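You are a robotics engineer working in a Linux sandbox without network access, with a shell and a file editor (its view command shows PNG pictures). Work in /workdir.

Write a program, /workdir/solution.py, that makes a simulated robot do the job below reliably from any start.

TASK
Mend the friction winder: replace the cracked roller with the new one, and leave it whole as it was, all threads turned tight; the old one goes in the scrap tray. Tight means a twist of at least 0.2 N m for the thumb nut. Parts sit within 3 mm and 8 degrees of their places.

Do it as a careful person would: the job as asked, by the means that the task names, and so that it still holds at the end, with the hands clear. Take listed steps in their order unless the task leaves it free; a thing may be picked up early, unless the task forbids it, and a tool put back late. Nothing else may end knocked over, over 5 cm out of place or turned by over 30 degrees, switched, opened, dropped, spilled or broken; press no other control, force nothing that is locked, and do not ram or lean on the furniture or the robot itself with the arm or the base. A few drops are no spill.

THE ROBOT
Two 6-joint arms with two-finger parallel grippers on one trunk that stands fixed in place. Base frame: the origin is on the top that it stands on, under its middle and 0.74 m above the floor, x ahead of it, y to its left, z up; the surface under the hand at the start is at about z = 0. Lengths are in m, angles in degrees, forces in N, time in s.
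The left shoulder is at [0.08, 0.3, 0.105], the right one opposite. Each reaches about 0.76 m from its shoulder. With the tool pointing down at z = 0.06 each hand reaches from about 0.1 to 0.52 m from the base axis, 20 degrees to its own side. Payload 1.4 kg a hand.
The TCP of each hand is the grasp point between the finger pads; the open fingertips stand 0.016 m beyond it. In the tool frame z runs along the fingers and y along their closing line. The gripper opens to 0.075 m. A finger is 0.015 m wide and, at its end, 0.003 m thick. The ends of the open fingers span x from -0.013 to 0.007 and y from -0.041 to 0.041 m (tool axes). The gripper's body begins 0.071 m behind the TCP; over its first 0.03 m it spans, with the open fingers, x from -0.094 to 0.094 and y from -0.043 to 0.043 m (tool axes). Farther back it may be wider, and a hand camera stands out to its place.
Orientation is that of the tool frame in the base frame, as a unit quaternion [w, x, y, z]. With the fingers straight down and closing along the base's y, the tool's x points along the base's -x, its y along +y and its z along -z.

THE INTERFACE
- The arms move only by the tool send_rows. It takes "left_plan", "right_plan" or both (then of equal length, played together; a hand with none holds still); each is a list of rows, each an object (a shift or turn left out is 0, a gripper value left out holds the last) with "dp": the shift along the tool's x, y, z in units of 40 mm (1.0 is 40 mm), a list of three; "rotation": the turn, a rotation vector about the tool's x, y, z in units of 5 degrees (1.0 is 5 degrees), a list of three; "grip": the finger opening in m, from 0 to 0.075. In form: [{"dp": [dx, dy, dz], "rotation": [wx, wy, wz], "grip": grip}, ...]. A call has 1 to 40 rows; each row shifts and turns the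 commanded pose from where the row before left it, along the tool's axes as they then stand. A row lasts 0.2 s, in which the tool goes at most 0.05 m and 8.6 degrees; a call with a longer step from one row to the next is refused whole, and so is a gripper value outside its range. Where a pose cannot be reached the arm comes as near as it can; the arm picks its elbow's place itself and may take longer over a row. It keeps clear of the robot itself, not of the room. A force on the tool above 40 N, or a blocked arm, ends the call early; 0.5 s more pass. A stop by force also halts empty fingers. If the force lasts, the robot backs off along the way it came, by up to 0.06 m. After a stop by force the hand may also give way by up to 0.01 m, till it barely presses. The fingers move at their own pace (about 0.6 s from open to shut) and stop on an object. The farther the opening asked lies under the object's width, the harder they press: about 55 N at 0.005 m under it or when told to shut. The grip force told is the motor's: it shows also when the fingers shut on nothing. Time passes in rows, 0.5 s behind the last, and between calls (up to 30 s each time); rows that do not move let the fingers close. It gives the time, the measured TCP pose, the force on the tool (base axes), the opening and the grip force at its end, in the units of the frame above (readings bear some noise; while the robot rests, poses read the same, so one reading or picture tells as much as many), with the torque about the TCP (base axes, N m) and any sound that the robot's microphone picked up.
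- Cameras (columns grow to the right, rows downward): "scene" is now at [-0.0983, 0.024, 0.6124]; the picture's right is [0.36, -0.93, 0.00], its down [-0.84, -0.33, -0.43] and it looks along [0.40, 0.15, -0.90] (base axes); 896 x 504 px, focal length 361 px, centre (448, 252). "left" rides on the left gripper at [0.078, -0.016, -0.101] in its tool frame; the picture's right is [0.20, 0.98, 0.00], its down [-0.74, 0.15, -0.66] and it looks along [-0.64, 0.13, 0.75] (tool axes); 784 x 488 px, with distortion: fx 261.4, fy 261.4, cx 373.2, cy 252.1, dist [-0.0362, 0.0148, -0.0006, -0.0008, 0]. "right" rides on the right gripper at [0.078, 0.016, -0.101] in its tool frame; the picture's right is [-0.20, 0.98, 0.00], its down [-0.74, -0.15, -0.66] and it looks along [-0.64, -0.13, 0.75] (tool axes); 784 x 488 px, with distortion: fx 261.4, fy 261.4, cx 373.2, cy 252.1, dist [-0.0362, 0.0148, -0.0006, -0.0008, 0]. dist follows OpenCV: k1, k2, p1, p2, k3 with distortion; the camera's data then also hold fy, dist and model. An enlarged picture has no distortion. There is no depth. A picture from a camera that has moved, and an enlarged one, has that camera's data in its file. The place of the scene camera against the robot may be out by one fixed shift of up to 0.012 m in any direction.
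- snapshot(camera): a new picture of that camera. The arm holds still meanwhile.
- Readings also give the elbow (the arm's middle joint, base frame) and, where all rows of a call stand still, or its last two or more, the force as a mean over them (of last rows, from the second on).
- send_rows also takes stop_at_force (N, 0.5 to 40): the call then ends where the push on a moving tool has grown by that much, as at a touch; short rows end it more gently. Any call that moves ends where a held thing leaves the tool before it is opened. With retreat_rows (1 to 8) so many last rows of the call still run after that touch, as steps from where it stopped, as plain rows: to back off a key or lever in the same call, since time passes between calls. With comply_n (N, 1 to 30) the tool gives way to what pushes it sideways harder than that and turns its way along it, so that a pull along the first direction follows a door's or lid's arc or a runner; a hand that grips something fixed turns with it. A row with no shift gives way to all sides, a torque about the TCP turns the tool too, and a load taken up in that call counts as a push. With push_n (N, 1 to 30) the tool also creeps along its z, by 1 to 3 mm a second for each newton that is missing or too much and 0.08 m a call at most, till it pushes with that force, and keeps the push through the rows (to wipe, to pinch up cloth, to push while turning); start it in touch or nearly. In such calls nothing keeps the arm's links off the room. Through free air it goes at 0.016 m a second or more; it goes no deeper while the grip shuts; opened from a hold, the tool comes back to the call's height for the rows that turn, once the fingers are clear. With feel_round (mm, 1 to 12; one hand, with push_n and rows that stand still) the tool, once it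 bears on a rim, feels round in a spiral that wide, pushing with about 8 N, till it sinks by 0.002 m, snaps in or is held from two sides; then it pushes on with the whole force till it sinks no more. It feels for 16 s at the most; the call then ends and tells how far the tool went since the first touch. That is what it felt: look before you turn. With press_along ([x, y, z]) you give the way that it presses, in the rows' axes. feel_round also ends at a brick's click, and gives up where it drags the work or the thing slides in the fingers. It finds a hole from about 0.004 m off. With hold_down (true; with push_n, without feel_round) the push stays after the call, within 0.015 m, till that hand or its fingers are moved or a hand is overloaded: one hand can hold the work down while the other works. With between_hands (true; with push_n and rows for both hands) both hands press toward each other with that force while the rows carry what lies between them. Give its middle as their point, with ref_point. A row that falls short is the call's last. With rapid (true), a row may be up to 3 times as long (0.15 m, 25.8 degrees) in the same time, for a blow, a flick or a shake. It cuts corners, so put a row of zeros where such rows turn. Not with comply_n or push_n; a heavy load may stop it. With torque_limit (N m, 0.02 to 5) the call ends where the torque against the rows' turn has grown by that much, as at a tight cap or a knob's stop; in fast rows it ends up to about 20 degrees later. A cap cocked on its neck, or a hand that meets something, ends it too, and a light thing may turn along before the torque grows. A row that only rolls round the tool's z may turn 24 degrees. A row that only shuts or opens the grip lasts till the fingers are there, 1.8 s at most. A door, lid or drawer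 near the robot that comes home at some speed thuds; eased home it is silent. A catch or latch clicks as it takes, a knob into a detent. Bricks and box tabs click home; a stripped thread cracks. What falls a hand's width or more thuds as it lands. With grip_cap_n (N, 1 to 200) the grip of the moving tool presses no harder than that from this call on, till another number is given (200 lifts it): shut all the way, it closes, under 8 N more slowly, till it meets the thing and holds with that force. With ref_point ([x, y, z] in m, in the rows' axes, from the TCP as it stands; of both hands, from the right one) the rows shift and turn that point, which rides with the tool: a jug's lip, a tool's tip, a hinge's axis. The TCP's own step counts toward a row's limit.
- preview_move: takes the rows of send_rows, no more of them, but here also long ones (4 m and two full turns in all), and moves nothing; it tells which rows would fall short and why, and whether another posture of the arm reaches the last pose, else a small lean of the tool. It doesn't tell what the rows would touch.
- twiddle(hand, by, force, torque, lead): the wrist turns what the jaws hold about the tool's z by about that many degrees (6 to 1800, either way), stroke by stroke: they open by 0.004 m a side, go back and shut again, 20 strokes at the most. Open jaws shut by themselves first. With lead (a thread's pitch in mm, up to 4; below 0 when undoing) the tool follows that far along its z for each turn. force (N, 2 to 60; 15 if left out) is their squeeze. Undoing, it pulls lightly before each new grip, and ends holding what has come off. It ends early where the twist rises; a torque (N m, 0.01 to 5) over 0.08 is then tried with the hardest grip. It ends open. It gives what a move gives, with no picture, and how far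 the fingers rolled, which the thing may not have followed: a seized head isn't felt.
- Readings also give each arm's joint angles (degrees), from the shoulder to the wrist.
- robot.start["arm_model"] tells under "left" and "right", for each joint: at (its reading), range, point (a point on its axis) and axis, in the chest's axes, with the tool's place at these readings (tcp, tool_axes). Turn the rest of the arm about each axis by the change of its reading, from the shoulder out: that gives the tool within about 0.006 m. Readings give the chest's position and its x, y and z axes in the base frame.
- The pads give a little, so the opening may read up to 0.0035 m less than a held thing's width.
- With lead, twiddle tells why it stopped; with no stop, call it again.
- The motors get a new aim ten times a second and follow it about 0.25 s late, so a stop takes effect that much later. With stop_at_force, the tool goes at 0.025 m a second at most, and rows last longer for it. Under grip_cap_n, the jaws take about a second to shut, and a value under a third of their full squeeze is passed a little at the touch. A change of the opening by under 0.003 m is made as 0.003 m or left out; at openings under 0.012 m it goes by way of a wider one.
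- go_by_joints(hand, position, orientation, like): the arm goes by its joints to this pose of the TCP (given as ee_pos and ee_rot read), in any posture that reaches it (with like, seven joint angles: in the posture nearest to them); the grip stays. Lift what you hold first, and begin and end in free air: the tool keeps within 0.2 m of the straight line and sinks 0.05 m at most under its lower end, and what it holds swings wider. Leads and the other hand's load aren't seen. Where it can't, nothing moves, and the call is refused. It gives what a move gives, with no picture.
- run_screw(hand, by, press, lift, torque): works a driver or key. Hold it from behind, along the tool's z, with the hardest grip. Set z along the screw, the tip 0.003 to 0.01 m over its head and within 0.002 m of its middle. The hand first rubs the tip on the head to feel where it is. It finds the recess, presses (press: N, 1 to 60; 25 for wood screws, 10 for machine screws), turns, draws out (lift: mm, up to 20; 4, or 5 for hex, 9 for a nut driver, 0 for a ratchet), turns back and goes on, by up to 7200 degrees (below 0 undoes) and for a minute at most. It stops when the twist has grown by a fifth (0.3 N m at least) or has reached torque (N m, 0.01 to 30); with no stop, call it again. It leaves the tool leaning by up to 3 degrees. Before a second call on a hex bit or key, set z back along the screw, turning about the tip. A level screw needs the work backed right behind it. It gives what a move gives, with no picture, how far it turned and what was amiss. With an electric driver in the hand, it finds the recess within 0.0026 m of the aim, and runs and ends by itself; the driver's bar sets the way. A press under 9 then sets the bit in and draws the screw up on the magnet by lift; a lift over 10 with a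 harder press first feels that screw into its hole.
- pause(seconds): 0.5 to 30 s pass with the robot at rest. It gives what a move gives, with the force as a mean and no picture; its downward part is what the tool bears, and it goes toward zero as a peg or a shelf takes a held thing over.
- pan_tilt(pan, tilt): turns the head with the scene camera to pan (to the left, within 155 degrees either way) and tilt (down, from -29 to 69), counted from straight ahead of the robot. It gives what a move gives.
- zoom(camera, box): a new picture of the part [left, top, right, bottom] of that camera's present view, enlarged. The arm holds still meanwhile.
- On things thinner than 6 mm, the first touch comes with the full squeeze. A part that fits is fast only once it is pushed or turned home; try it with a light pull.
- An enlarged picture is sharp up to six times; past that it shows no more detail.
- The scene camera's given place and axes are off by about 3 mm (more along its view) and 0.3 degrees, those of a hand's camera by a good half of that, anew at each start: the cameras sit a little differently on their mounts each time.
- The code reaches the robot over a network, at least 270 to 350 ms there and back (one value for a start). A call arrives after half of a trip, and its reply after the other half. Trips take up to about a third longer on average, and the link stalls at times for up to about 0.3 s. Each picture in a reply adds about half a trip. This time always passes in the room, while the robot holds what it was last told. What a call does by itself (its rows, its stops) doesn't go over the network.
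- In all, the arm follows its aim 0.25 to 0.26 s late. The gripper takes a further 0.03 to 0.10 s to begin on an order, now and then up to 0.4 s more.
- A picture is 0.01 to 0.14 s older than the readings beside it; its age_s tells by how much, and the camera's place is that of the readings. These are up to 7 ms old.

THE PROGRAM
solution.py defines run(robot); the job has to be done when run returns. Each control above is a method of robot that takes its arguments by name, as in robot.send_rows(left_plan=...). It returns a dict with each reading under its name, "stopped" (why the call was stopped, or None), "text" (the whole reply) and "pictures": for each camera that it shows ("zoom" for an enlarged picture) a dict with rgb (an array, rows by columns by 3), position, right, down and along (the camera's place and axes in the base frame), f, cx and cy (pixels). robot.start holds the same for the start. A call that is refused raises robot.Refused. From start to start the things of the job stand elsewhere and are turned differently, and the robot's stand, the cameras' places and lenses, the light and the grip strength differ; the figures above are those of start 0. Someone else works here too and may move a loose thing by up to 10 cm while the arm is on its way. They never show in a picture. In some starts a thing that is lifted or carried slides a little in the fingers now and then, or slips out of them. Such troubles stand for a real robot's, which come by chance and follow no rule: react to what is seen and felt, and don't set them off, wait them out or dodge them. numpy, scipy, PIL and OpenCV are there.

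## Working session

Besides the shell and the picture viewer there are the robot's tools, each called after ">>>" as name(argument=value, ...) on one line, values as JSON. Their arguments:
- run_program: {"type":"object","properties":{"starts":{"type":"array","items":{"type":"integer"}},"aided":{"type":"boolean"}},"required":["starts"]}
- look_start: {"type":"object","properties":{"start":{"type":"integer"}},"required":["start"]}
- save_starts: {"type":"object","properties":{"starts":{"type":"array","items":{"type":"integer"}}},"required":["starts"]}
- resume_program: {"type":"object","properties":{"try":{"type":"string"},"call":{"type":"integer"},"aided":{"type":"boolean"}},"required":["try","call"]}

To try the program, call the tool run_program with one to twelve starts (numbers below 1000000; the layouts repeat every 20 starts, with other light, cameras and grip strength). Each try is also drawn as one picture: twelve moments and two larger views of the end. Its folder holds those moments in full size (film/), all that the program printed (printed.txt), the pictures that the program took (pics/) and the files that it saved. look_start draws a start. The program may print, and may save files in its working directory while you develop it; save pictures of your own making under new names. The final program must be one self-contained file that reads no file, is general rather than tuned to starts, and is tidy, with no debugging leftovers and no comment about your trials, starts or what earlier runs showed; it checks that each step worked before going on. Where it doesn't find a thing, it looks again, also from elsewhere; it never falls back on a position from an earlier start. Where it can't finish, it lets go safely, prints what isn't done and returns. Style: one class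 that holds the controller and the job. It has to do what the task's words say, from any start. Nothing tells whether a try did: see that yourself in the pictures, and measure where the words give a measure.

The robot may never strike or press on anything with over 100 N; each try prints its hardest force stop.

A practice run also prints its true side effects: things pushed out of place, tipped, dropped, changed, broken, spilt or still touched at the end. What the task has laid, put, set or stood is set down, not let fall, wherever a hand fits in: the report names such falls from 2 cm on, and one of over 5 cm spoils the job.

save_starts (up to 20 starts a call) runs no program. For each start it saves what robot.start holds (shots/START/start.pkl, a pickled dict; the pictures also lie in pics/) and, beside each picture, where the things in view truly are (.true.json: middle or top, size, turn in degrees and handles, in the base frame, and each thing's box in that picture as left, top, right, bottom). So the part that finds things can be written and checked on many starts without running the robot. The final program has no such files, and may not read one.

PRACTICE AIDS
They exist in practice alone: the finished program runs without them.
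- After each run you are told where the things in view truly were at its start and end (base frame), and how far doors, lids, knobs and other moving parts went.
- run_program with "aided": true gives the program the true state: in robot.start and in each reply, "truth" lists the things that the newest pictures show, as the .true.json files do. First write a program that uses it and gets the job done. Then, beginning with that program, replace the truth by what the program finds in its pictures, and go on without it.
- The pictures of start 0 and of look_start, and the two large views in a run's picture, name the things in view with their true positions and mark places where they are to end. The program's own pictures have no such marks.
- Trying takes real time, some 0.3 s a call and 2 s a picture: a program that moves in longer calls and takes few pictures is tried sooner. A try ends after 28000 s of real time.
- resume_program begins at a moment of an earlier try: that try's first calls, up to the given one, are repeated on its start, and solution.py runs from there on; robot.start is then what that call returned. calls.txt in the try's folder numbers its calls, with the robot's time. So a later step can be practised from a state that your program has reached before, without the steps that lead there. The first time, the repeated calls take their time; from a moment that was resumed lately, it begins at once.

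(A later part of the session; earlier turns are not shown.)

```bash
cd /workdir && cat src/f_job.py src/z_dev.py dev/y3.py dev/y4.py
```

```text
    # ------------------------------------------------------------ taking hold and letting go

    @staticmethod
    def grasp_of(part, spin, tilt):
        """A tool pose in the part's axes that has the fingertips at its contact point."""
        return downward(part.contact, spin, tilt) @ pose((0, 0, -11))

    def seats(self, part):
        """The poses in which the part may sit on the winder."""
        turns = range(0, 360, 15) if len(part.spins) > 2 else [0]
        return [part.seat @ pose(turn=(0, 0, angle)) for angle in turns]

    def choose_grasp(self, part, goals):
        """The most upright grasp that leaves the hand room, both where the part is and at one of the goals."""
        obstacles, width = self.obstacles(part), part.width + OPENING
        bearing = self.bearing(part.pose)
        best = 0.2, None
        for extra in (0, 10, -10, 20, 30):
            grasps = [self.grasp_of(part, spin, part.tilt + extra) for spin in part.spins]
            for grasp in sorted(grasps, key=lambda grasp: abs(wrapped(heading(part.pose @ grasp) - bearing))):
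                merit = self.ease(part.pose @ grasp, width, obstacles, part.rise + 10 if part.state == "seated" else 15)
                if goals and merit > best[0]:
                    merit = min(merit, self.choose_goal(part, inv(grasp), goals, part.rise + 10)[0])
                if merit >= 1:
                    return grasp
                best = max(best, (merit, grasp), key=lambda entry: entry[0])
        if best[1] is None:
            raise RuntimeError(f"the hand can't get at the {part.name}")
        return best[1]

    def choose_goal(self, part, in_hand, goals, rise, obstacles=None):
        """The ease and the pose of the goal at which the hand, holding the part so, is best off."""
        obstacles, best = obstacles or self.obstacles(part), (-99, None)
        for goal in sorted(goals, key=lambda goal: abs(wrapped(heading(goal @ inv(in_hand)) - self.bearing(goal)))):
            merit = self.ease(goal @ inv(in_hand), part.width + OPENING, obstacles, rise)
            best = max(best, (merit, goal), key=lambda entry: entry[0])
            if merit >= 1:
                break
        return best

    def bearing(self, at):
        reach = at[:2, 3] - self.hand.points[0, :2]
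        return np.degrees(np.arctan2(reach[1], reach[0]))

    def yaw(self):
        """The tool's heading, within half a turn of the arm's."""
        tool = self.true_pose()
        return self.bearing(tool) + wrapped(heading(tool) - self.bearing(tool))

    def hover(self, part, tool):
        """The tool's pose raised till the fingertips are above the part."""
        return self.lifted(tool, max(tool[2, 3] + 25, place(part.pose, part.shape.corners)[:, 2].max() + 28))

    def reach_for(self, part, grasp):
        """Puts the open fingers round the part."""
        self.travel(self.hover(part, part.pose @ grasp), part.width + OPENING)
        seen = self.take_bearings()
        if part.state == "seated" and not seen:
            raise RuntimeError("the winder isn't where it was")
        if part.state != "seated" and not self.locate(part):
            raise LookupError(f"the {part.name} isn't where it was")
        self.move(self.hover(part, part.pose @ grasp), raised(part.pose @ grasp, 8), stride=12.0)
        self.settle(part.pose @ grasp, 1.0)

    def close_on(self, part):
        self.grip(0)
        if abs(self.hand.width - part.width) > 4:
            self.grip(part.width + OPENING)
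            raise LookupError(f"the fingers didn't get the {part.name}")
        part.in_hand = inv(self.true_pose()) @ part.pose
        part.in_hand[1, 3] -= place(part.in_hand, part.contact)[1]
        part.state, self.held = "held", part

    def let_go(self, state):
        """Takes the strain off the held part and opens the fingers."""
        part, tool = self.held, self.true_pose()
        part.pose, part.state, self.held = tool @ part.in_hand, state, None
        self.strain(tool)
        self.grip(part.width + OPENING)

    def back_off(self, part):
        self.move(raised(self.true_pose(), 12), self.hover(part, self.true_pose()), stride=12.0)

    def lower(self, target, push=5.5):
        """Lets the tool down to target till it presses by push (mm of lag). Returns how far short it stays."""
        aim = self.true_pose()[2, 3] - target[2, 3]
        while aim > -push - 3 and self.lag()[2] > -push:
            aim -= 4
            self.strain(raised(target, aim), stride=2.0)
        return self.true_pose()[2, 3] - target[2, 3]

    def press_home(self, part):
        """Pushes the held part down on its peg, harder than any such fit takes."""
        tool = self.true_pose()
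        for depth in range(8, 75, 4):
            if self.strain(raised(tool, -depth), stride=2.5) or self.hand.push > 29:
                break
        self.strain(raised(tool, self.true_pose()[2, 3] - tool[2, 3]))

    def draw_off(self, part):
        """Draws the held part straight up till it is clear of its peg."""
        seated = part.seat @ pose(turn=(0, 0, heading(self.true_pose() @ part.in_hand) - heading(part.seat))) @ inv(part.in_hand)
        aim = self.true_pose()[2, 3] - seated[2, 3]
        while self.true_pose()[2, 3] - seated[2, 3] < part.rise + 5:
            if self.lag()[2] > 34:
                self.strain(seated)
                raise RuntimeError(f"the {part.name} doesn't come off")
            aim += 5
            self.strain(raised(seated, aim), stride=2.5)
        self.move(self.true_pose())
        self.take_bearings()

    # ------------------------------------------------------------ the nuts

    def stroke_ends(self, nut):
        """The tool's least and greatest yaw between which it can turn the nut."""
        middle = 15 * round(self.bearing(nut.seat) / 15)
        ends = [middle, middle]
        for _ in range(6):
            for end, step in enumerate((-15, 15)):
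                tool = upright(nut.seat[:3, 3]) @ self.grasp_of(nut, ends[end] + step, 0)
                if min(self.room(tool), self.room(raised(tool, nut.rise + 8))) > 1.5:
                    ends[end] += step
        if ends[1] - ends[0] < 45:
            raise RuntimeError(f"the {nut.name} is out of reach")
        return ends

    def winding(self, nut, tool, angle, step=8.0, lead=True):
        """The tool's poses as it turns by angle about the nut's stud, following the thread."""
        axis = pose(nut.seat[:3, 3])
        return [axis @ upright((0, 0, lead * PITCH * turn / 360), turn) @ inv(axis) @ tool
                for turn in np.linspace(0, angle, 1 + int(np.ceil(abs(angle) / step)))[1:]]

    def comes_off(self):
        """Tries the held nut with a light pull; if it is fast, the hand goes back."""
        tool = self.true_pose()
        self.strain(raised(tool, 9))
        if self.true_pose()[2, 3] > tool[2, 3] + 3:
            return True
        self.strain(tool)
        return False

    def regrip(self, nut, yaw, height):
        """Opens, swings the hand to this yaw and takes the nut anew, which stands so high over its seat."""
        self.let_go("turning")
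        nut.pose = raised(nut.seat, height)
        tool = upright(nut.pose[:3, 3]) @ self.grasp_of(nut, yaw, 0)
        path = self.winding(nut, tool, self.yaw() - yaw, 15.0, False)
        self.send([self.chain(self.angles_for(at))[0] for at in path[::-1] + [tool] * 2], rapid=True)
        self.hand.command = self.hand.reading
        self.take_bearings()
        self.settle(tool, 1.1)
        self.close_on(nut)

    def unscrew(self, nut):
        low, high = self.stroke_ends(nut)
        self.reach_for(nut, pose(turn=(0, 0, -heading(nut.pose))) @ self.grasp_of(nut, low, 0))
        self.close_on(nut)
        height = max(0.0, nut.pose[2, 3] - nut.seat[2, 3])
        for _ in range(int(12 * 360 / (high - low))):
            self.strain(*self.winding(nut, self.true_pose(), high - low))
            height = min(height + PITCH * (high - low) / 360, THREAD)
            if height > THREAD / 2 and self.comes_off():
                return
            self.regrip(nut, low, height)
        raise RuntimeError(f"the {nut.name} doesn't come off")

    def screw_on(self, nut):
        low, high = self.stroke_ends(nut)
        for _ in range(4):
            turn = high - heading(nut.seat @ inv(nut.in_hand))
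            self.put_on(nut, nut.seat @ pose(turn=(0, 0, turn)), THREAD + 3)
            self.strain(*self.winding(nut, raised(self.true_pose(), -5), low - high))
            if not self.comes_off():
                break
        else:
            raise RuntimeError(f"the {nut.name} doesn't take its thread")
        height, running = THREAD - PITCH * (high - low) / 360, []
        for _ in range(int(12 * 360 / (high - low))):
            self.regrip(nut, high, height)
            if self.strain(*self.winding(nut, self.true_pose(), low - high), torque_limit=0.22):
                if self.tighten(nut, low, np.median(running or [0.05])):
                    return
            else:
                running.append(self.hand.twist)
            height = max(height - PITCH * (high - low) / 360, 0)
        raise RuntimeError(f"the {nut.name} doesn't come tight")

    def tighten(self, nut, low, running):
        """Turns the nut on in small steps, as far as yaw low, till its twist is well over what is asked."""
        firm = 0
        for tool in self.winding(nut, self.true_pose(), min(low - 5 - self.yaw(), -3), 2.5):
            self.strain(tool)
            firm += self.hand.twist - running > TWIST
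            if firm == 2:
                return True
        return False

    # ------------------------------------------------------------ the steps

    def fetch(self, part, goals=()):
        """Gets the part into the hand, off the winder or off the table."""
        if part.state == "lost":
            self.seek(part)
        if part.shape is NUT and part.state != "loose":
            self.unscrew(part)
            self.draw_off(part)
            return
        seated = part.state == "seated"
        self.reach_for(part, self.choose_grasp(part, goals))
        self.close_on(part)
        if seated:
            self.draw_off(part)
        else:
            self.move(raised(self.true_pose(), 15), stride=8.0)

    def spots(self, part, obstacles):
        """Places of bare table, the nearest first, each with the poses in which the part fits there."""
        points = TABLE[::7, ::7][self.bare[::7, ::7] > 24]
        turns = [upright((0, 0, 0), yaw) @ part.rest for yaw in range(0, 360, 15)]
        outline = part.shape.cloud[::4]
        for point in points[np.argsort(norm(points - part.seat[:3, 3], axis=1))]:
            poses = [pose(point) @ turn for turn in turns]
            poses = [at for at in poses if self.bare[cells(place(at, outline))].min() > 14]
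            poses = [at for at in poses if self.gap(obstacles, place(at, outline)) > 28]
            if poses:
                yield poses

    def park(self, part):
        """Takes the part off the winder and sets it down on bare table."""
        self.fetch(part)
        self.check_grasp()
        obstacles, best = self.obstacles(), (0.2, None)
        for poses in islice(self.spots(part, obstacles), 120):
            best = max(best, self.choose_goal(part, part.in_hand, poses, 30, obstacles), key=lambda entry: entry[0])
            if best[0] >= 1:
                break
        if best[1] is None:
            raise RuntimeError(f"there is no place to put the {part.name}")
        self.travel(raised(best[1] @ inv(part.in_hand), 16))
        self.check_grasp()
        self.set_down(part, best[1])

    def set_down(self, part, goal):
        self.settle(raised(goal @ inv(part.in_hand), 7), 2.0)
        if self.lower(goal @ inv(part.in_hand), 4.0) > 8:
            raise RuntimeError(f"something lies where the {part.name} was to go")
        self.let_go("loose")
        part.pose = raised(part.pose, goal[2, 3] - part.pose[2, 3])
        self.back_off(part)
        self.locate(part)

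    def scrap(self, roller):
        """Takes the cracked roller off its pin and lays it in the scrap tray."""
        self.fetch(roller)
        self.check_grasp()
        tray = self.parts["scrap tray"]
        for height in (75, 50):
            tool = self.lifted(downward(tray.pose[:3, 3], self.bearing(tray.pose)), height + 25)
            self.travel(tool)
            self.find_tray(self.picture(self.hand.name))
            tray = self.parts["scrap tray"]
        tool = self.lifted(downward(tray.pose[:3, 3], self.bearing(tray.pose)), 40)
        lying = place(tool @ roller.in_hand, roller.shape.corners)
        goal = pose((*(tray.pose[:2, 3] - lying[:, :2].mean(0)), TRAY_FLOOR - lying[:, 2].min())) @ tool @ roller.in_hand
        self.move(self.lifted(goal @ inv(roller.in_hand), 70))
        self.set_down(roller, goal)

    def put_on(self, part, goal, within):
        """Lowers the held part over its peg till it stands within so much of goal."""
        self.travel(raised(goal @ inv(part.in_hand), part.rise + 9))
        for _ in range(8):
            self.take_bearings()
            self.check_grasp()
            tool = goal @ inv(part.in_hand)
            self.settle(raised(tool, part.rise + 3), 0.6)
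            if self.lower(tool) < within:
                return
            self.send([self.hand.command] * 2, push_n=8, feel_round=4,
                      press_along=(self.hand.command[:3, :3].T @ (0, 0, -1)).tolist())
            self.hand.command = self.hand.reading
            tool[:2, 3] = self.true_pose()[:2, 3]
            if self.lower(tool) < within:
                return
            self.move(raised(self.true_pose(), 3), raised(tool, part.rise + 6), stride=4.0)
        raise RuntimeError(f"the {part.name} doesn't go on")

    def fit(self, part):
        """Puts the part in its place on the winder and makes it fast."""
        self.fetch(part, self.seats(part))
        self.check_grasp()
        if part.shape is NUT:
            self.screw_on(part)
        else:
            goal = self.choose_goal(part, part.in_hand, self.seats(part), part.rise + 10)[1]
            pushed = part.shape in (CONE, CRANK)
            self.put_on(part, goal, part.rise - 4 if pushed else 2.5)
            if pushed:
                self.press_home(part)
        self.let_go("turning")
        self.back_off(part)
        self.take_bearings()
        part.pose = part.seat
        self.locate(part, (1, 1, 3, 1, 1, 3))
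        part.pose, part.state = part.seat, "seated"

    def calibrate(self):
        """Learns the hand's camera and the arm's errors from a few looks at the winder."""
        for number, (shift, turn) in enumerate((((25, 110), -25), ((0, 60), 10), ((0, 0), -45))):
            at = pose(self.winder[:3, 3] + (*shift, 0))
            self.travel(self.lifted(downward(at[:3, 3], self.bearing(at) + turn), 170), 50)
            if number == 0:
                self.find_fingers()
            self.take_bearings(rough=number < 2)

    def prepare(self):
        for name in ("right", "left"):
            self.hand = self.hands[name]
            self.withdraw()
        self.survey()
        self.calibrate()



# ======== development only
import pickle, os, time, traceback
np.set_printoptions(precision=2, suppress=True, linewidth=220)
class Counter:
    def __init__(s, robot): s._r = robot; s.n = 0; s.start = robot.start; s.Refused = robot.Refused; s.truth = robot.start.get('truth'); s.last = None
    def __getattr__(s, name):
        f = getattr(s._r, name)
        def g(**kw):
            r = f(**kw); s.n += 1; s.last = r
            if r.get('truth'): s.truth = r['truth']
            return r
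        return g
LOG = []
def _wrap(name):
    f = globals()[name]
    def g(view, *a, **k):
        _wrap.depth += 1
        try: r = f(view, *a, **k)
        finally: _wrap.depth -= 1
        if _wrap.depth == 0: LOG.append((name[0], getattr(view, 'index', -1), r))
        return r
    globals()[name] = g
_wrap.depth = 0; _wrap('align'); _wrap('search')
TRUE = {'cone': 'yarn cone', 'crank': 'winder crank', 'crank-end nut': 'thumb nut', 'cone-end nut': 'thumb nut', 'bar': 'bridge bar', 'base': 'winder base', 'wheel': 'drive wheel'}
def say(*a):
    with open('log.txt', 'a') as f: print(*a, file=f)
class Dev(Mender):
    def __init__(s, robot):
        s.views = []; s.depth = 0
        super().__init__(Counter(robot))
    def picture(s, camera, *a, **k):
        v = super().picture(camera, *a, **k); v.index = len(s.views)
        cv2.imwrite('v%03d.png' % v.index, s.robot.last['pictures']['zoom']['rgb'][:, :, ::-1])
        d = {k: x for k, x in vars(v).items() if k not in ('smooth', 'gripper')}
        s.views.append(dict(d, camera=camera, call=s.robot.n, width=s.hand.width, mount=s.hand.mount, angles=s.hand.angles, truth=s.robot.truth, held=s.held and s.held.name, winder=s.winder,
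                            parts={n: (p.state, p.pose, getattr(p, 'in_hand', None)) for n, p in s.parts.items()}))
        return v
    def dump(s): pickle.dump(s.views, open('views.pkl', 'wb'))
    def checkpoint(s, name):
        st = {k: v for k, v in vars(s).items() if k not in ('robot', 'views')}
        st['parts'] = {n: SimpleNamespace(**{k: x for k, x in vars(p).items() if k != 'shape'}) for n, p in s.parts.items()}; st['held'] = s.held and s.held.name
        pickle.dump((st, {k: v for k, v in s.robot.start.items()}, s.robot.n), open('cp_%s.pkl' % name.replace(' ', '_'), 'wb')); say('CHECKPOINT', name, s.robot.n); s.dump()
    @classmethod
    def restore(cls, robot, path):
        st, start, n = pickle.load(open(path, 'rb')); s = cls.__new__(cls); vars(s).update(st); s.views = []
        for k, p in s.parts.items():
            if k in KINDS: vars(p).update({**KINDS[k], 'seat': s.winder @ KINDS[k]['seat']})
            else: p.shape = TRAY
        s.held = s.held and s.parts[s.held]
        s.robot = Counter(robot); s.robot.start = start; s.robot.n = n
        return s
    def things(s):
        t = s.robot.truth or []; return t['things'] if isinstance(t, dict) else t
    def true(s, name):
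        return [(np.array(o['centre']) * 1000, o['yaw'], o['tilt']) for o in s.things() if o['name'] == TRUE.get(name, name)]
    def against(s, part):
        """estimate minus truth, both against the winder"""
        b = s.true('base'); t = s.true(part.name)
        if b: s.last_base = b
        b = getattr(s, 'last_base', None)
        if not (b and t): return ''
        W = upright((*b[0][0][:2], 0), b[0][1] + 90); c = part.shape.corners; mid = place(inv(s.winder) @ part.pose, (c.min(0) + c.max(0)) / 2)
        e = min(t, key=lambda o: norm(place(inv(W), o[0]) - mid))
        return 'est %s lean %.1f err %s true tilt %s' % (mid.round(1), lean(part.pose), (mid - place(inv(W), e[0])).round(1), e[2])
    def extra(s):
        return [l for l in s.reply['text'].split('\n') if not l.startswith(('clock', 'left_', 'right_', 'chest', 'head', 'left joints allow', 'right joints allow'))] or ''
    def send(s, commands, grip=None, **k):
        try: return super().send(commands, grip, **k)
        finally:
            h = s.hand; t = inv(s.winder) @ s.true_pose(); r = s.reply
            say('      . %d t%.0f n%d' % (s.robot.n, r['clock'], len(commands)), t[:3, 3].round(1), 'y%.1f l%.1f' % (heading(t), 180 - lean(t)), 'lag', s.lag().round(1), 'Fz %.0f Tz %.2f w%.1f' % (r[h.name + '_ft_force'][2], h.twist, h.width), s.extra())
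def _trace(name):
    f = getattr(Mender, name)
    def g(s, *a, **k):
        names = [x.name for x in a if hasattr(x, 'name')]; del LOG[:]; looks = name in ('take_bearings', 'locate', 'check_grasp', 'find_fingers', 'find_winder', 'find_tray', 'spot')
        if not looks: say(' ' * s.depth + name, *names)
        s.depth += 1; t0 = time.time()
        try: r = f(s, *a, **k)
        finally: s.depth -= 1
        if looks:
            part = s.held if name == 'check_grasp' else a[0] if name in ('locate', 'spot') else None
            say(' ' * s.depth + name, *names, r if isinstance(r, bool) else '', *['%s v%d %.2f n%d %s' % (n, i, x.score, x.count, x.change.round(1)) for n, i, x in LOG], s.against(part) if part else '')
            if s.views: s.views[-1]['fits'] = [(n, x) for n, i, x in LOG]; s.views[-1]['what'] = (name, part and part.name)
        return r
    setattr(Dev, name, g)
for _n in ('take_bearings locate check_grasp find_fingers find_winder find_tray survey reach_for draw_off unscrew screw_on tighten park scrap set_down put_on fit lower comes_off recover seek spot press_home hold_winder').split():
    if hasattr(Mender, _n): _trace(_n)
def run(robot):
    m=Dev(robot)
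    try: body(m)
    except Exception: say(traceback.format_exc()); print(traceback.format_exc()[-300:])
    finally: m.dump()
def body(m):
    m.prepare(); m.checkpoint('cal')
    for n in ('cone','crank','crank-end nut','cone-end nut','bar'):
        m.park(m.parts[n]); m.checkpoint('off '+n)
    m.travel(m.lifted(downward(m.winder[:3,3],m.bearing(m.winder)),130)); m.take_bearings()
    for d in ((0,-45,10),(10,10,-60),(-10,-60,50)):
        m.travel(m.lifted(downward(m.winder[:3,3]+(d[0],d[1],0),m.bearing(m.winder)+d[2]),100)); m.take_bearings()
    m.checkpoint('open')
def run(robot):
    m=Dev.restore(robot,'/workdir/runs/020_start0/cp_open.pkl')
    try: body(m)
    except Exception: say(traceback.format_exc()); print(traceback.format_exc()[-300:])
    finally: m.dump()
def body(m):
    m.scrap(m.parts['cracked roller']); m.checkpoint('scrapped')
    for n in ('new roller','bar','cone-end nut','crank-end nut','crank','cone'):
        m.fit(m.parts[n]); m.checkpoint('on '+n)
    m.withdraw()
```

```bash
cd /workdir && ls runs/021_start0 | head -30; tail -150 runs/021_start0/log.txt | cut -c1-220; cat dev/y5.py
```

```text
calls.txt
cp_on_bar.pkl
cp_on_cone-end_nut.pkl
cp_on_crank-end_nut.pkl
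cp_on_new_roller.pkl
cp_scrapped.pkl
film
film.png
log.txt
pics
printed.txt
solution.py
v000.png
v001.png
v002.png
v003.png
v004.png
v005.png
v006.png
v007.png
v008.png
v009.png
v010.png
v011.png
v012.png
v013.png
v014.png
v015.png
v016.png
v017.png
      . 581 t1054 n1 [  0.5 102.2  78.4] y74.9 l0.8 lag [-0.4 -0.2 -0.5 -0.1  0.   0.1] Fz 1 Tz 0.02 w24.3 
   lower
      . 582 t1056 n3 [ -0.4 102.7  74.3] y74.8 l0.7 lag [ 0.5 -0.6  0.1 -0.  -0.1  0.2] Fz 1 Tz -0.02 w24.3 
      . 583 t1057 n2 [ -0.1 102.4  73.4] y74.8 l0.8 lag [ 0.2 -0.4 -3.  -0.1  0.   0.2] Fz 4 Tz -0.02 w24.3 
      . 584 t1058 n2 [  0.  102.5  73.2] y74.7 l0.6 lag [ 0.  -0.5 -6.8  0.1 -0.   0.3] Fz 8 Tz 0.04 w24.3 
      . 585 t1063 n23 [  0.9 102.   73. ] y-104.7 l1.1 lag [-0.9 -1.  -5.2  0.4  0.5 -0.6] Fz 7 Tz 0.07 w24.3 
  comes_off
      . 586 t1065 n4 [ -0.1 102.8  78.1] y-105.0 l0.7 lag [ 1.  -0.8  3.9 -0.3 -0.4  0.3] Fz -1 Tz 0.02 w24.3 
  put_on crank-end nut
      . 587 t1072 n29 [  0.1 102.6  81.9] y74.8 l0.6 lag [ 0.  -0.5  2.   0.1 -0.   0.2] Fz 1 Tz -0.03 w24.3 
   take_bearings True a v51 0.93 n527 [ 0.1 -0.1 -0.   0.  -0.1 -0. ] 
   check_grasp  a v52 0.51 n62 [ 0.2 -0.1 -0.3  0.1  0.4 -0. ] s v52 0.47 n67 [ 1.5 -0.4 -1.7 -0.2 -4.5 -0. ] est [  0.2 101.8  72.6] lean 0.7 err [ 0.4  0.8 -0.4] true tilt 0
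      . 590 t1075 n2 [  0.6 102.4  77.9] y75.2 l1.0 lag [-0.5 -0.2 -0.2  0.1 -0.2 -0.2] Fz -1 Tz -0.06 w24.3 
   lower
      . 591 t1076 n2 [  0.6 102.8  73.3] y75.3 l1.1 lag [-0.5 -0.6  0.5 -0.   0.1 -0.3] Fz 0 Tz 0.04 w24.3 
      . 592 t1077 n2 [ -0.2 103.8  70.4] y75.2 l1.2 lag [ 0.2 -1.6 -0.6 -0.1  0.2 -0.2] Fz 3 Tz 0.03 w24.3 
      . 593 t1078 n2 [ -0.1 103.6  70.1] y75.2 l1.2 lag [ 0.1 -1.4 -4.2 -0.1  0.2 -0.2] Fz 9 Tz 0.00 w24.3 
      . 594 t1080 n2 [ -0.1 103.4  70. ] y75.2 l1.2 lag [ 0.1 -1.3 -8.1 -0.1  0.2 -0.2] Fz 10 Tz 0.02 w24.3 
      . 595 t1085 n23 [ -0.5 100.9  68.9] y-103.9 l1.5 lag [ 0.5 -0.7 -4.3  0.4  0.2 -0.9] Fz 4 Tz 0.05 w24.3 
  comes_off
      . 596 t1087 n4 [ -1.4 101.3  69.6] y-104.1 l1.4 lag [ 1.  -0.3  8.3 -0.2 -0.1  0.2] Fz -6 Tz 0.02 w24.3 
      . 597 t1088 n3 [ -0.4 101.1  69.4] y-104.1 l1.6 lag [-0.1 -0.2 -0.5  0.   0.2  0.2] Fz 1 Tz -0.03 w24.3 
      . 598 t1089 n1 [ -0.4 101.1  69.4] y-104.1 l1.6 lag [-0. -0.  0. -0. -0.  0.] Fz 1 Tz 0.03 w24.3 
      . 599 t1091 n2 [ -0.2 101.4  69.5] y-104.1 l1.5 lag [-0.2 -0.3 -0.1 -0.1 -0.1 -0. ] Fz 1 Tz -0.03 w39.4 
      . 600 t1094 n14 [  2.  101.7  72.3] y74.8 l0.4 lag [-2.   0.2  0.7 -0.   0.4  0.2] Fz 0 Tz -0.01 w39.4 
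  take_bearings True a v53 0.93 n519 [ 0.2 -0.  -0.2 -0.  -0.1  0.1] 
      . 602 t1096 n1 [  0.2 102.2  72.6] y74.9 l0.5 lag [-0.2 -0.4  0.3  0.1  0.5  0.1] Fz 1 Tz -0.02 w39.4 
      . 603 t1098 n2 [ -0.5 102.4  72.8] y75.1 l0.2 lag [ 0.7 -0.2 -0.2 -0.  -0.3 -0.2] Fz -0 Tz -0.03 w24.3 
      . 604 t1105 n23 [ -0.3 102.9  71.7] y-104.0 l0.9 lag [ 0.8 -1.7  0.7 -0.3 -0.6 -0.9] Fz -0 Tz 0.06 w24.3 
      . 605 t1106 n1 [ -0.5 103.6  71.8] y-104.0 l1.1 lag [ 0.2 -0.7 -0.1 -0.2 -0.1 -0. ] Fz 0 Tz -0.07 w24.3 
      . 606 t1107 n2 [ -0.4 103.6  71.7] y-104.0 l1.0 lag [ 0.1 -0.7 -0.  -0.1 -0.1 -0. ] Fz 0 Tz 0.01 w39.4 
      . 607 t1111 n14 [ -0.  102.3  72.5] y74.9 l0.4 lag [ 0.1 -0.5  0.   0.1 -0.4  0.1] Fz 1 Tz -0.01 w39.4 
  take_bearings True a v54 0.93 n518 [-0.4  0.1  0.  -0.   0.  -0.1] 
      . 609 t1113 n2 [ -0.6 101.8  72.8] y74.7 l0.2 lag [ 0.5  0.1 -0.3 -0.1  0.1  0.1] Fz -0 Tz -0.01 w24.3 
      . 610 t1118 n23 [  0.1 102.5  71.6] y-104.9 l0.3 lag [ 0.5 -0.8  0.7 -0.3 -0.1 -0.4] Fz 2 Tz 0.09 w24.3 
      . 611 t1119 n1 [  0.  102.8  71.5] y-104.6 l0.4 lag [ 0.1 -0.3  0.1 -0.1 -0.1 -0.3] Fz 1 Tz 0.03 w24.3 
      . 612 t1121 n2 [ -0.1 102.7  71.7] y-104.6 l0.3 lag [ 0.2 -0.2 -0.1  0.   0.  -0.3] Fz -0 Tz -0.01 w39.4 
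      . 613 t1124 n14 [ -0.1 101.8  72. ] y74.8 l0.2 lag [ 0.1  0.1  0.  -0.1 -0.2  0.2] Fz 1 Tz -0.07 w39.4 
  take_bearings True a v55 0.93 n518 [ 0.4 -0.   0.   0.   0.   0.1] 
      . 615 t1126 n2 [ -0.3 102.6  72.4] y75.1 l0.2 lag [ 0.3 -0.5 -0.4 -0.1  0.1 -0.2] Fz -0 Tz 0.01 w24.3 
      . 616 t1132 n23 [ -0.3 102.2  71.5] y-104.0 l0.3 lag [ 0.7 -1.2  0.4 -0.3 -0.3 -0.9] Fz 1 Tz 0.08 w24.3 
      . 617 t1133 n1 [ -0.4 102.7  71.5] y-103.8 l0.3 lag [ 0.2 -0.5 -0.   0.1 -0.1 -0.2] Fz -0 Tz 0.00 w24.3 
      . 618 t1134 n2 [ -0.4 102.3  71.4] y-103.8 l0.3 lag [ 0.1 -0.   0.1  0.   0.  -0.2] Fz 0 Tz -0.04 w39.4 
      . 619 t1138 n14 [  0.2 101.3  71.7] y75.3 l0.2 lag [-0.3  0.5 -0.2 -0.1  0.1 -0.3] Fz 0 Tz 0.01 w39.4 
  take_bearings True a v56 0.93 n521 [-0.4 -0.2  0.1 -0.  -0.1 -0. ] 
      . 621 t1140 n2 [ -0.8 101.3  71.6] y75.1 l0.0 lag [ 0.8 -0.3  0.2 -0.  -0.2  0.2] Fz 1 Tz -0.02 w24.3 
      . 622 t1146 n23 [  0.2 103.5  70.4] y-104.3 l0.3 lag [ 0.6 -1.3  0.7  0.1 -0.3 -0.6] Fz 3 Tz 0.00 w24.3 
      . 623 t1147 n1 [  0.2 104.1  70.3] y-104.1 l0.4 lag [-0.  -0.6  0.1  0.1 -0.1 -0.2] Fz 1 Tz 0.03 w24.3 
      . 624 t1148 n2 [ -0.3 104.2  69.8] y-104.1 l0.3 lag [ 0.5 -0.7  0.6  0.   0.  -0.2] Fz 1 Tz 0.03 w39.4 
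      . 625 t1152 n14 [ -0.6 101.2  69.9] y74.9 l0.1 lag [ 0.6  0.6  1.1  0.1 -0.   0.1] Fz 0 Tz 0.00 w39.4 
  take_bearings True a v57 0.93 n522 [-0.1  0.  -0.1  0.   0.  -0. ] 
      . 627 t1154 n1 [ -0.6 102.2  69.9] y75.1 l0.2 lag [ 0.7 -0.4  1.1  0.1 -0.2 -0.1] Fz -2 Tz -0.02 w39.4 
      . 628 t1155 n2 [ -0.5 102.2  69.9] y75.1 l0.2 lag [-0.1  0.   0.  -0.   0.  -0. ] Fz -0 Tz 0.00 w24.3 
      . 629 t1161 n23 [ -0.1 102.1  68.9] y-104.1 l0.2 lag [ 0.7 -0.7  0.5 -0.  -0.4 -0.9] Fz 0 Tz 0.09 w24.3 
      . 630 t1162 n1 [ -0.4 102.5  68.8] y-104.0 l0.4 lag [ 0.3 -0.4  0.1 -0.1 -0.1 -0. ] Fz -2 Tz 0.03 w24.3 
      . 631 t1163 n2 [ -0.3 102.6  68.8] y-104.0 l0.4 lag [ 0.2 -0.5  0.1 -0.1 -0.1 -0. ] Fz -1 Tz 0.01 w39.4 
      . 632 t1167 n14 [  1.  102.1  71. ] y74.8 l0.3 lag [-1.  -0.3 -0.5 -0.2  0.2  0.2] Fz -0 Tz -0.04 w39.4 
  take_bearings True a v58 0.93 n516 [ 0.3  0.1  0.1 -0.  -0.   0.1] 
      . 634 t1169 n1 [ -0.3 102.5  71.6] y75.1 l0.0 lag [ 0.3 -0.8 -1.1 -0.   0.  -0.2] Fz -0 Tz -0.01 w39.4 
      . 635 t1170 n2 [ -0.3 102.2  71.5] y75.1 l0.2 lag [ 0.   0.3  0.  -0.2  0.   0.1] Fz -0 Tz 0.00 w24.3 
      . 636 t1176 n23 [ -0.4 101.9  70.3] y-104.0 l0.2 lag [ 0.7 -0.5  0.8 -0.3 -0.1 -1. ] Fz 1 Tz 0.07 w24.3 
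      . 637 t1177 n1 [ -0.3 102.1  70.3] y-103.8 l0.4 lag [-0.1 -0.2 -0.  -0.2  0.1 -0.2] Fz -0 Tz -0.05 w24.3 
      . 638 t1178 n2 [ -0.4 102.3  70.1] y-103.8 l0.3 lag [-0.  -0.4  0.2 -0.2  0.  -0.2] Fz -0 Tz 0.02 w39.4 
      . 639 t1182 n14 [  1.8 101.8  69.2] y75.1 l0.1 lag [-1.8  0.   0.8  0.1  0.1 -0.2] Fz 0 Tz -0.01 w39.4 
  take_bearings True a v59 0.93 n521 [-0.2 -0.1 -0.1 -0.   0.  -0.1] 
      . 641 t1184 n1 [ -0.8 101.9  69.1] y75.1 l0.1 lag [ 0.8 -0.1  0.9  0.   0.1 -0.1] Fz 1 Tz -0.01 w39.4 
      . 642 t1185 n2 [ -0.9 102.   69.1] y75.0 l0.1 lag [ 0.1 -0.1  0.   0.1 -0.1  0.1] Fz -1 Tz 0.02 w24.3 
      . 643 t1190 n23 [ -0.8 102.9  68.5] y-103.8 l0.9 lag [ 1.7 -1.2  0.1 -0.5 -0.6 -1.2] Fz -2 Tz 0.09 w24.3 
      . 644 t1192 n1 [ -1.2 103.3  68.4] y-103.7 l1.0 lag [ 0.4 -0.4  0.1 -0.1 -0.1 -0.1] Fz 0 Tz -0.05 w24.3 
      . 645 t1193 n2 [ -1.2 103.2  68.4] y-103.7 l1.0 lag [ 0.4 -0.3  0.1 -0.1 -0.1 -0.2] Fz -0 Tz -0.03 w39.4 
      . 646 t1197 n14 [  0.2 101.2  70.2] y74.7 l0.2 lag [-0.3  0.6 -0.7 -0.1 -0.2  0.3] Fz 0 Tz -0.03 w39.4 
  take_bearings True a v60 0.93 n517 [ 0.2  0.2  0.   0.  -0.   0. ] 
      . 648 t1199 n2 [ -0.2 101.8  70. ] y75.1 l0.4 lag [ 0.7 -0.5  0.2  0.1 -0.2 -0.4] Fz 1 Tz 0.00 w24.6 
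      . 649 t1205 n23 [ -0.1 103.6  68.9] y-103.8 l0.3 lag [ 0.4 -1.8  0.7 -0.2 -0.1 -1. ] Fz 0 Tz 0.06 w24.3 
      . 650 t1206 n1 [  0.  103.6  68.8] y-103.7 l0.4 lag [-0.1 -0.   0.1 -0.2  0.  -0.2] Fz 0 Tz 0.01 w24.3 
      . 651 t1207 n2 [ -0.6 104.   68.4] y-103.7 l0.4 lag [ 0.5 -0.4  0.5 -0.2  0.  -0.2] Fz 0 Tz -0.02 w39.4 
      . 652 t1211 n14 [ -0.3 102.8  68.1] y75.1 l0.1 lag [ 0.3 -1.   0.9  0.   0.1 -0.1] Fz 0 Tz 0.01 w39.4 
  take_bearings True a v61 0.93 n515 [-0.3 -0.2 -0.1  0.   0.  -0.1] 
      . 654 t1213 n1 [ -1.1 102.5  68. ] y75.1 l0.1 lag [ 1.1 -0.7  1.   0.  -0.1 -0.1] Fz -1 Tz -0.01 w39.4 
      . 655 t1214 n1 [ -1.8 101.8  68.7] y75.1 l0.3 lag [ 1.8  0.   0.3  0.  -0.3 -0.1] Fz -2 Tz 0.02 w39.4 
      . 656 t1215 n1 [  0.2 101.6  69.5] y75.1 l0.1 lag [-0.2  0.2 -0.5  0.  -0.1 -0.1] Fz -1 Tz 0.00 w39.4 
      . 657 t1216 n2 [ -0.5 101.5  69.4] y75.1 l0.3 lag [ 0.7  0.1  0.1 -0.2 -0.1 -0. ] Fz 0 Tz -0.01 w24.3 
      . 658 t1223 n23 [  0.2 102.   68.6] y-104.4 l0.2 lag [ 0.4  0.2  0.3 -0.3 -0.4 -0.5] Fz -4 Tz 0.06 w24.3 
      . 659 t1224 n1 [ -0.2 102.   68.5] y-104.2 l0.3 lag [ 0.4 -0.   0.1 -0.1 -0.1 -0.3] Fz -0 Tz -0.08 w24.3 
      . 660 t1226 n2 [ -0.  101.9  68.6] y-104.2 l0.3 lag [ 0.2  0.1 -0.  -0.1 -0.1 -0.3] Fz -1 Tz 0.02 w39.4 
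      . 661 t1229 n14 [  1.4 100.8  69. ] y75.0 l0.3 lag [-1.5  1.  -0.5 -0.1  0.2  0. ] Fz 1 Tz -0.03 w39.4 
  take_bearings True a v62 0.93 n523 [ 0.1 -0.1  0.   0.   0.   0.1] 
      . 663 t1231 n1 [  0.6 101.2  68.8] y75.1 l0.1 lag [-0.6  0.6 -0.4  0.1  0.1 -0.1] Fz 0 Tz 0.01 w39.4 
      . 664 t1232 n2 [ -0.6 101.4  68.9] y75.1 l0.0 lag [ 1.2 -0.2 -0.1 -0.1 -0.1 -0. ] Fz 1 Tz 0.00 w24.3 
      . 665 t1238 n23 [  0.1 103.3  68.2] y-104.3 l0.5 lag [ 0.6 -1.1  0.3 -0.  -0.4 -0.6] Fz 1 Tz 0.09 w24.3 
      . 666 t1240 n1 [ -0.  103.6  68.2] y-104.2 l0.5 lag [ 0.1 -0.3 -0.   0.2 -0.  -0.2] Fz -0 Tz 0.00 w24.3 
      . 667 t1241 n2 [  0.1 103.7  68.2] y-104.1 l0.5 lag [-0.  -0.4 -0.   0.2 -0.  -0.2] Fz -0 Tz -0.01 w39.4 
      . 668 t1245 n14 [  1.  102.3  67.7] y74.4 l0.1 lag [-0.9 -0.5  0.3 -0.   0.   0.5] Fz 2 Tz -0.06 w39.4 
  take_bearings True a v63 0.93 n515 [-0.1 -0.2  0.1 -0.  -0.   0. ] 
      . 670 t1247 n2 [ -0.3 102.7  67.3] y74.8 l0.2 lag [ 1.1 -0.5  0.4 -0.1 -0.2 -0.3] Fz -1 Tz -0.02 w24.3 
      . 671 t1252 n23 [ -0.4 102.   66.2] y-103.7 l0.5 lag [ 0.8 -1.1  0.7 -0.2 -0.6 -1.5] Fz 0 Tz 0.13 w24.3 
      . 672 t1254 n1 [ -0.8 102.6  66.2] y-103.2 l0.5 lag [ 0.4 -0.7  0.1  0.1 -0.1 -0.5] Fz 1 Tz -0.04 w24.3 
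      . 673 t1255 n2 [ -0.7 102.3  66. ] y-103.4 l0.4 lag [ 0.3 -0.3  0.2  0.1  0.1 -0.2] Fz 0 Tz -0.03 w39.4 
      . 674 t1259 n14 [ -1.1 102.3  67.2] y75.4 l0.1 lag [ 1.1 -0.5  0.3 -0.  -0.1 -0.5] Fz 2 Tz -0.02 w39.4 
  take_bearings True a v64 0.93 n517 [ 0.3 -0.2  0.1 -0.  -0.1  0. ] 
      . 676 t1260 n1 [ -1.6 102.2  67.3] y75.0 l0.1 lag [ 1.6 -0.4  0.2  0.  -0.1  0. ] Fz 1 Tz 0.03 w39.4 
      . 677 t1262 n1 [ -1.4 101.8  66.2] y74.9 l0.4 lag [ 1.5 -0.   1.3 -0.1 -0.3  0.1] Fz -1 Tz -0.01 w39.4 
      . 678 t1263 n1 [  0.6 101.2  67.4] y75.2 l0.2 lag [-0.6  0.6  0.1 -0.1 -0.2 -0.2] Fz -3 Tz -0.08 w39.4 
      . 679 t1264 n2 [ -0.9 101.9  67.8] y75.1 l0.4 lag [ 1.5 -0.7 -0.4 -0.  -0.2  0.2] Fz -1 Tz 0.02 w24.3 
      . 680 t1266 n23 [ -1.  101.8  67.9] y61.6 l0.4 lag [ 0.  0.  0.  0.  0. -0.] Fz 1 Tz -0.05 w24.3 ['stopped in row 3 (left hand): the torque grew by the amount asked; the commanded pose is now the measured one']
  tighten crank-end nut
      . 681 t1267 n1 [ -1.2 101.5  68. ] y61.3 l0.7 lag [ 0.1  0.3 -0.   0.2 -0.1 -2.2] Fz -0 Tz 0.19 w24.3 
      . 682 t1268 n1 [ -1.1 101.5  67.9] y59.8 l0.7 lag [ 0.   0.3  0.1  0.2 -0.1 -3.2] Fz 0 Tz 0.27 w24.3 
      . 683 t1269 n1 [ -1.1 101.5  67.9] y57.8 l0.6 lag [ 0.1  0.4  0.1  0.3  0.  -3.7] Fz -1 Tz 0.39 w24.3 
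      . 684 t1270 n1 [ -1.1 101.5  67.9] y55.6 l0.7 lag [-0.   0.4  0.1  0.4 -0.1 -3.9] Fz -1 Tz 0.42 w24.3 
      . 685 t1271 n1 [ -1.2 101.4  67.8] y53.4 l0.9 lag [ 0.1  0.6  0.2  0.4 -0.3 -4.2] Fz 1 Tz 0.62 w24.3 
      . 686 t1272 n1 [ -1.2 101.5  67.7] y51.3 l0.7 lag [ 0.1  0.5  0.2  0.2 -0.1 -4.7] Fz 0 Tz 0.47 w24.3 
      . 687 t1273 n1 [ -1.6 101.4  67.9] y51.6 l0.8 lag [ 0.4  0.1 -0.1  0.2 -0.  -0.3] Fz 0 Tz -0.02 w24.3 
      . 688 t1274 n2 [ -1.1 101.4  67.8] y51.7 l0.8 lag [-0.1  0.1 -0.   0.1 -0.1 -0.4] Fz -0 Tz 0.02 w39.4 
      . 689 t1276 n3 [ -1.9 101.   90.3] y52.1 l1.0 lag [ 0.7  0.4  2.5 -0.  -0.1 -0.4] Fz -2 Tz 0.01 w39.4 
 take_bearings True a v65 0.87 n668 [ 0.5  0.7 -0.5 -0.1  0.1  0.1] 
 locate crank-end nut True s v66 0.56 n78 [ 0.1  1.  -0.9 -0.8  0.3 -0. ] est [  0.1 102.8  55.1] lean 0.9 err [-0.6  0.8 -0.9] true tilt 0
CHECKPOINT on crank-end nut 691
fit crank
 reach_for crank
      . 692 t1281 n21 [-82.3  74.   98.9] y-37.7 l18.1 lag [ 0.  0.  0.  0. -0. -0.] Fz 3 Tz 0.05 w39.4 ["left hand out of reach, approached as far as the arm can: row 14 (row 14: the arm would meet the robot's body; sho
Traceback (most recent call last):
  File "solution.py", line 1216, in run
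    try: body(m)
         ~~~~^^^
  File "solution.py", line 1222, in body
    m.fit(m.parts[n]); m.checkpoint('on '+n)
    ~~~~~^^^^^^^^^^^^
  File "solution.py", line 1204, in g
    try: r = f(s, *a, **k)
             ~^^^^^^^^^^^^
  File "solution.py", line 1092, in fit
    self.fetch(part, self.seats(part))
    ~~~~~~~~~~^^^^^^^^^^^^^^^^^^^^^^^^
  File "solution.py", line 1012, in fetch
    self.reach_for(part, self.choose_grasp(part, goals))
    ~~~~~~~~~~~~~~^^^^^^^^^^^^^^^^^^^^^^^^^^^^^^^^^^^^^^
  File "solution.py", line 1204, in g
    try: r = f(s, *a, **k)
             ~^^^^^^^^^^^^
  File "solution.py", line 858, in reach_for
    self.travel(self.hover(part, part.pose @ grasp), part.width + OPENING)
    ~~~~~~~~~~~^^^^^^^^^^^^^^^^^^^^^^^^^^^^^^^^^^^^^^^^^^^^^^^^^^^^^^^^^^^
  File "solution.py", line 624, in travel
    self.move(*best[1][:-1:2], best[1][-1], target, stride=30.0, grip=grip)
    ~~~~~~~~~^^^^^^^^^^^^^^^^^^^^^^^^^^^^^^^^^^^^^^^^^^^^^^^^^^^^^^^^^^^^^^
  File "solution.py", line 560, in move
    raise RuntimeError(f"the {self.hand.name} hand was held up: {stopped or 'it met something'}")
RuntimeError: the left hand was held up: out of reach

def run(robot):
    m=Dev.restore(robot,'/workdir/runs/020_start0/cp_open.pkl')
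    try: body(m)
    except Exception: say(traceback.format_exc()); print(traceback.format_exc()[-300:])
    finally: m.dump()
def trials(m,part,goal,offs,push):
    m.travel(raised(goal@inv(part.in_hand),part.rise+9))
    for o in offs:
        m.take_bearings(); m.check_grasp(); tool=nudged(goal@inv(part.in_hand),np.array([o[0],o[1],0,0,0,o[2]]))
        say('TRIAL',o); m.settle(raised(tool,part.rise+3),0.8); say('short',m.lower(tool))
        t=time.time(); m.send([m.hand.command]*2,push_n=push,feel_round=4,press_along=(m.hand.command[:3,:3].T@(0,0,-1)).tolist()); say('real',time.time()-t, 'short',m.true_pose()[2,3]-tool[2,3])
        m.hand.command=m.hand.reading; m.send([m.hand.command]*2)
        m.take_bearings(); m.check_grasp()
        m.strain(raised(m.true_pose(),8),raised(m.true_pose(),tool[2,3]+part.rise+14-m.true_pose()[2,3])); m.hand.command=m.hand.reading
def body(m):
    nut=m.parts['crank-end nut']; m.fetch(nut,m.seats(nut)); m.check_grasp()
    trials(m,nut,m.choose_goal(nut,nut.in_hand,m.seats(nut),15)[1],[(0,0,0),(2,0,0),(0,-2.5,0),(-3,1.5,0)],6)
    m.fetch=lambda *a:None; m.park(nut); del m.fetch
    bar=m.parts['bar']; m.fetch(bar,m.seats(bar)); m.check_grasp()
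    trials(m,bar,bar.seat,[(1.5,0,0),(0,-2,0),(-1,1,1.8)],6)
```

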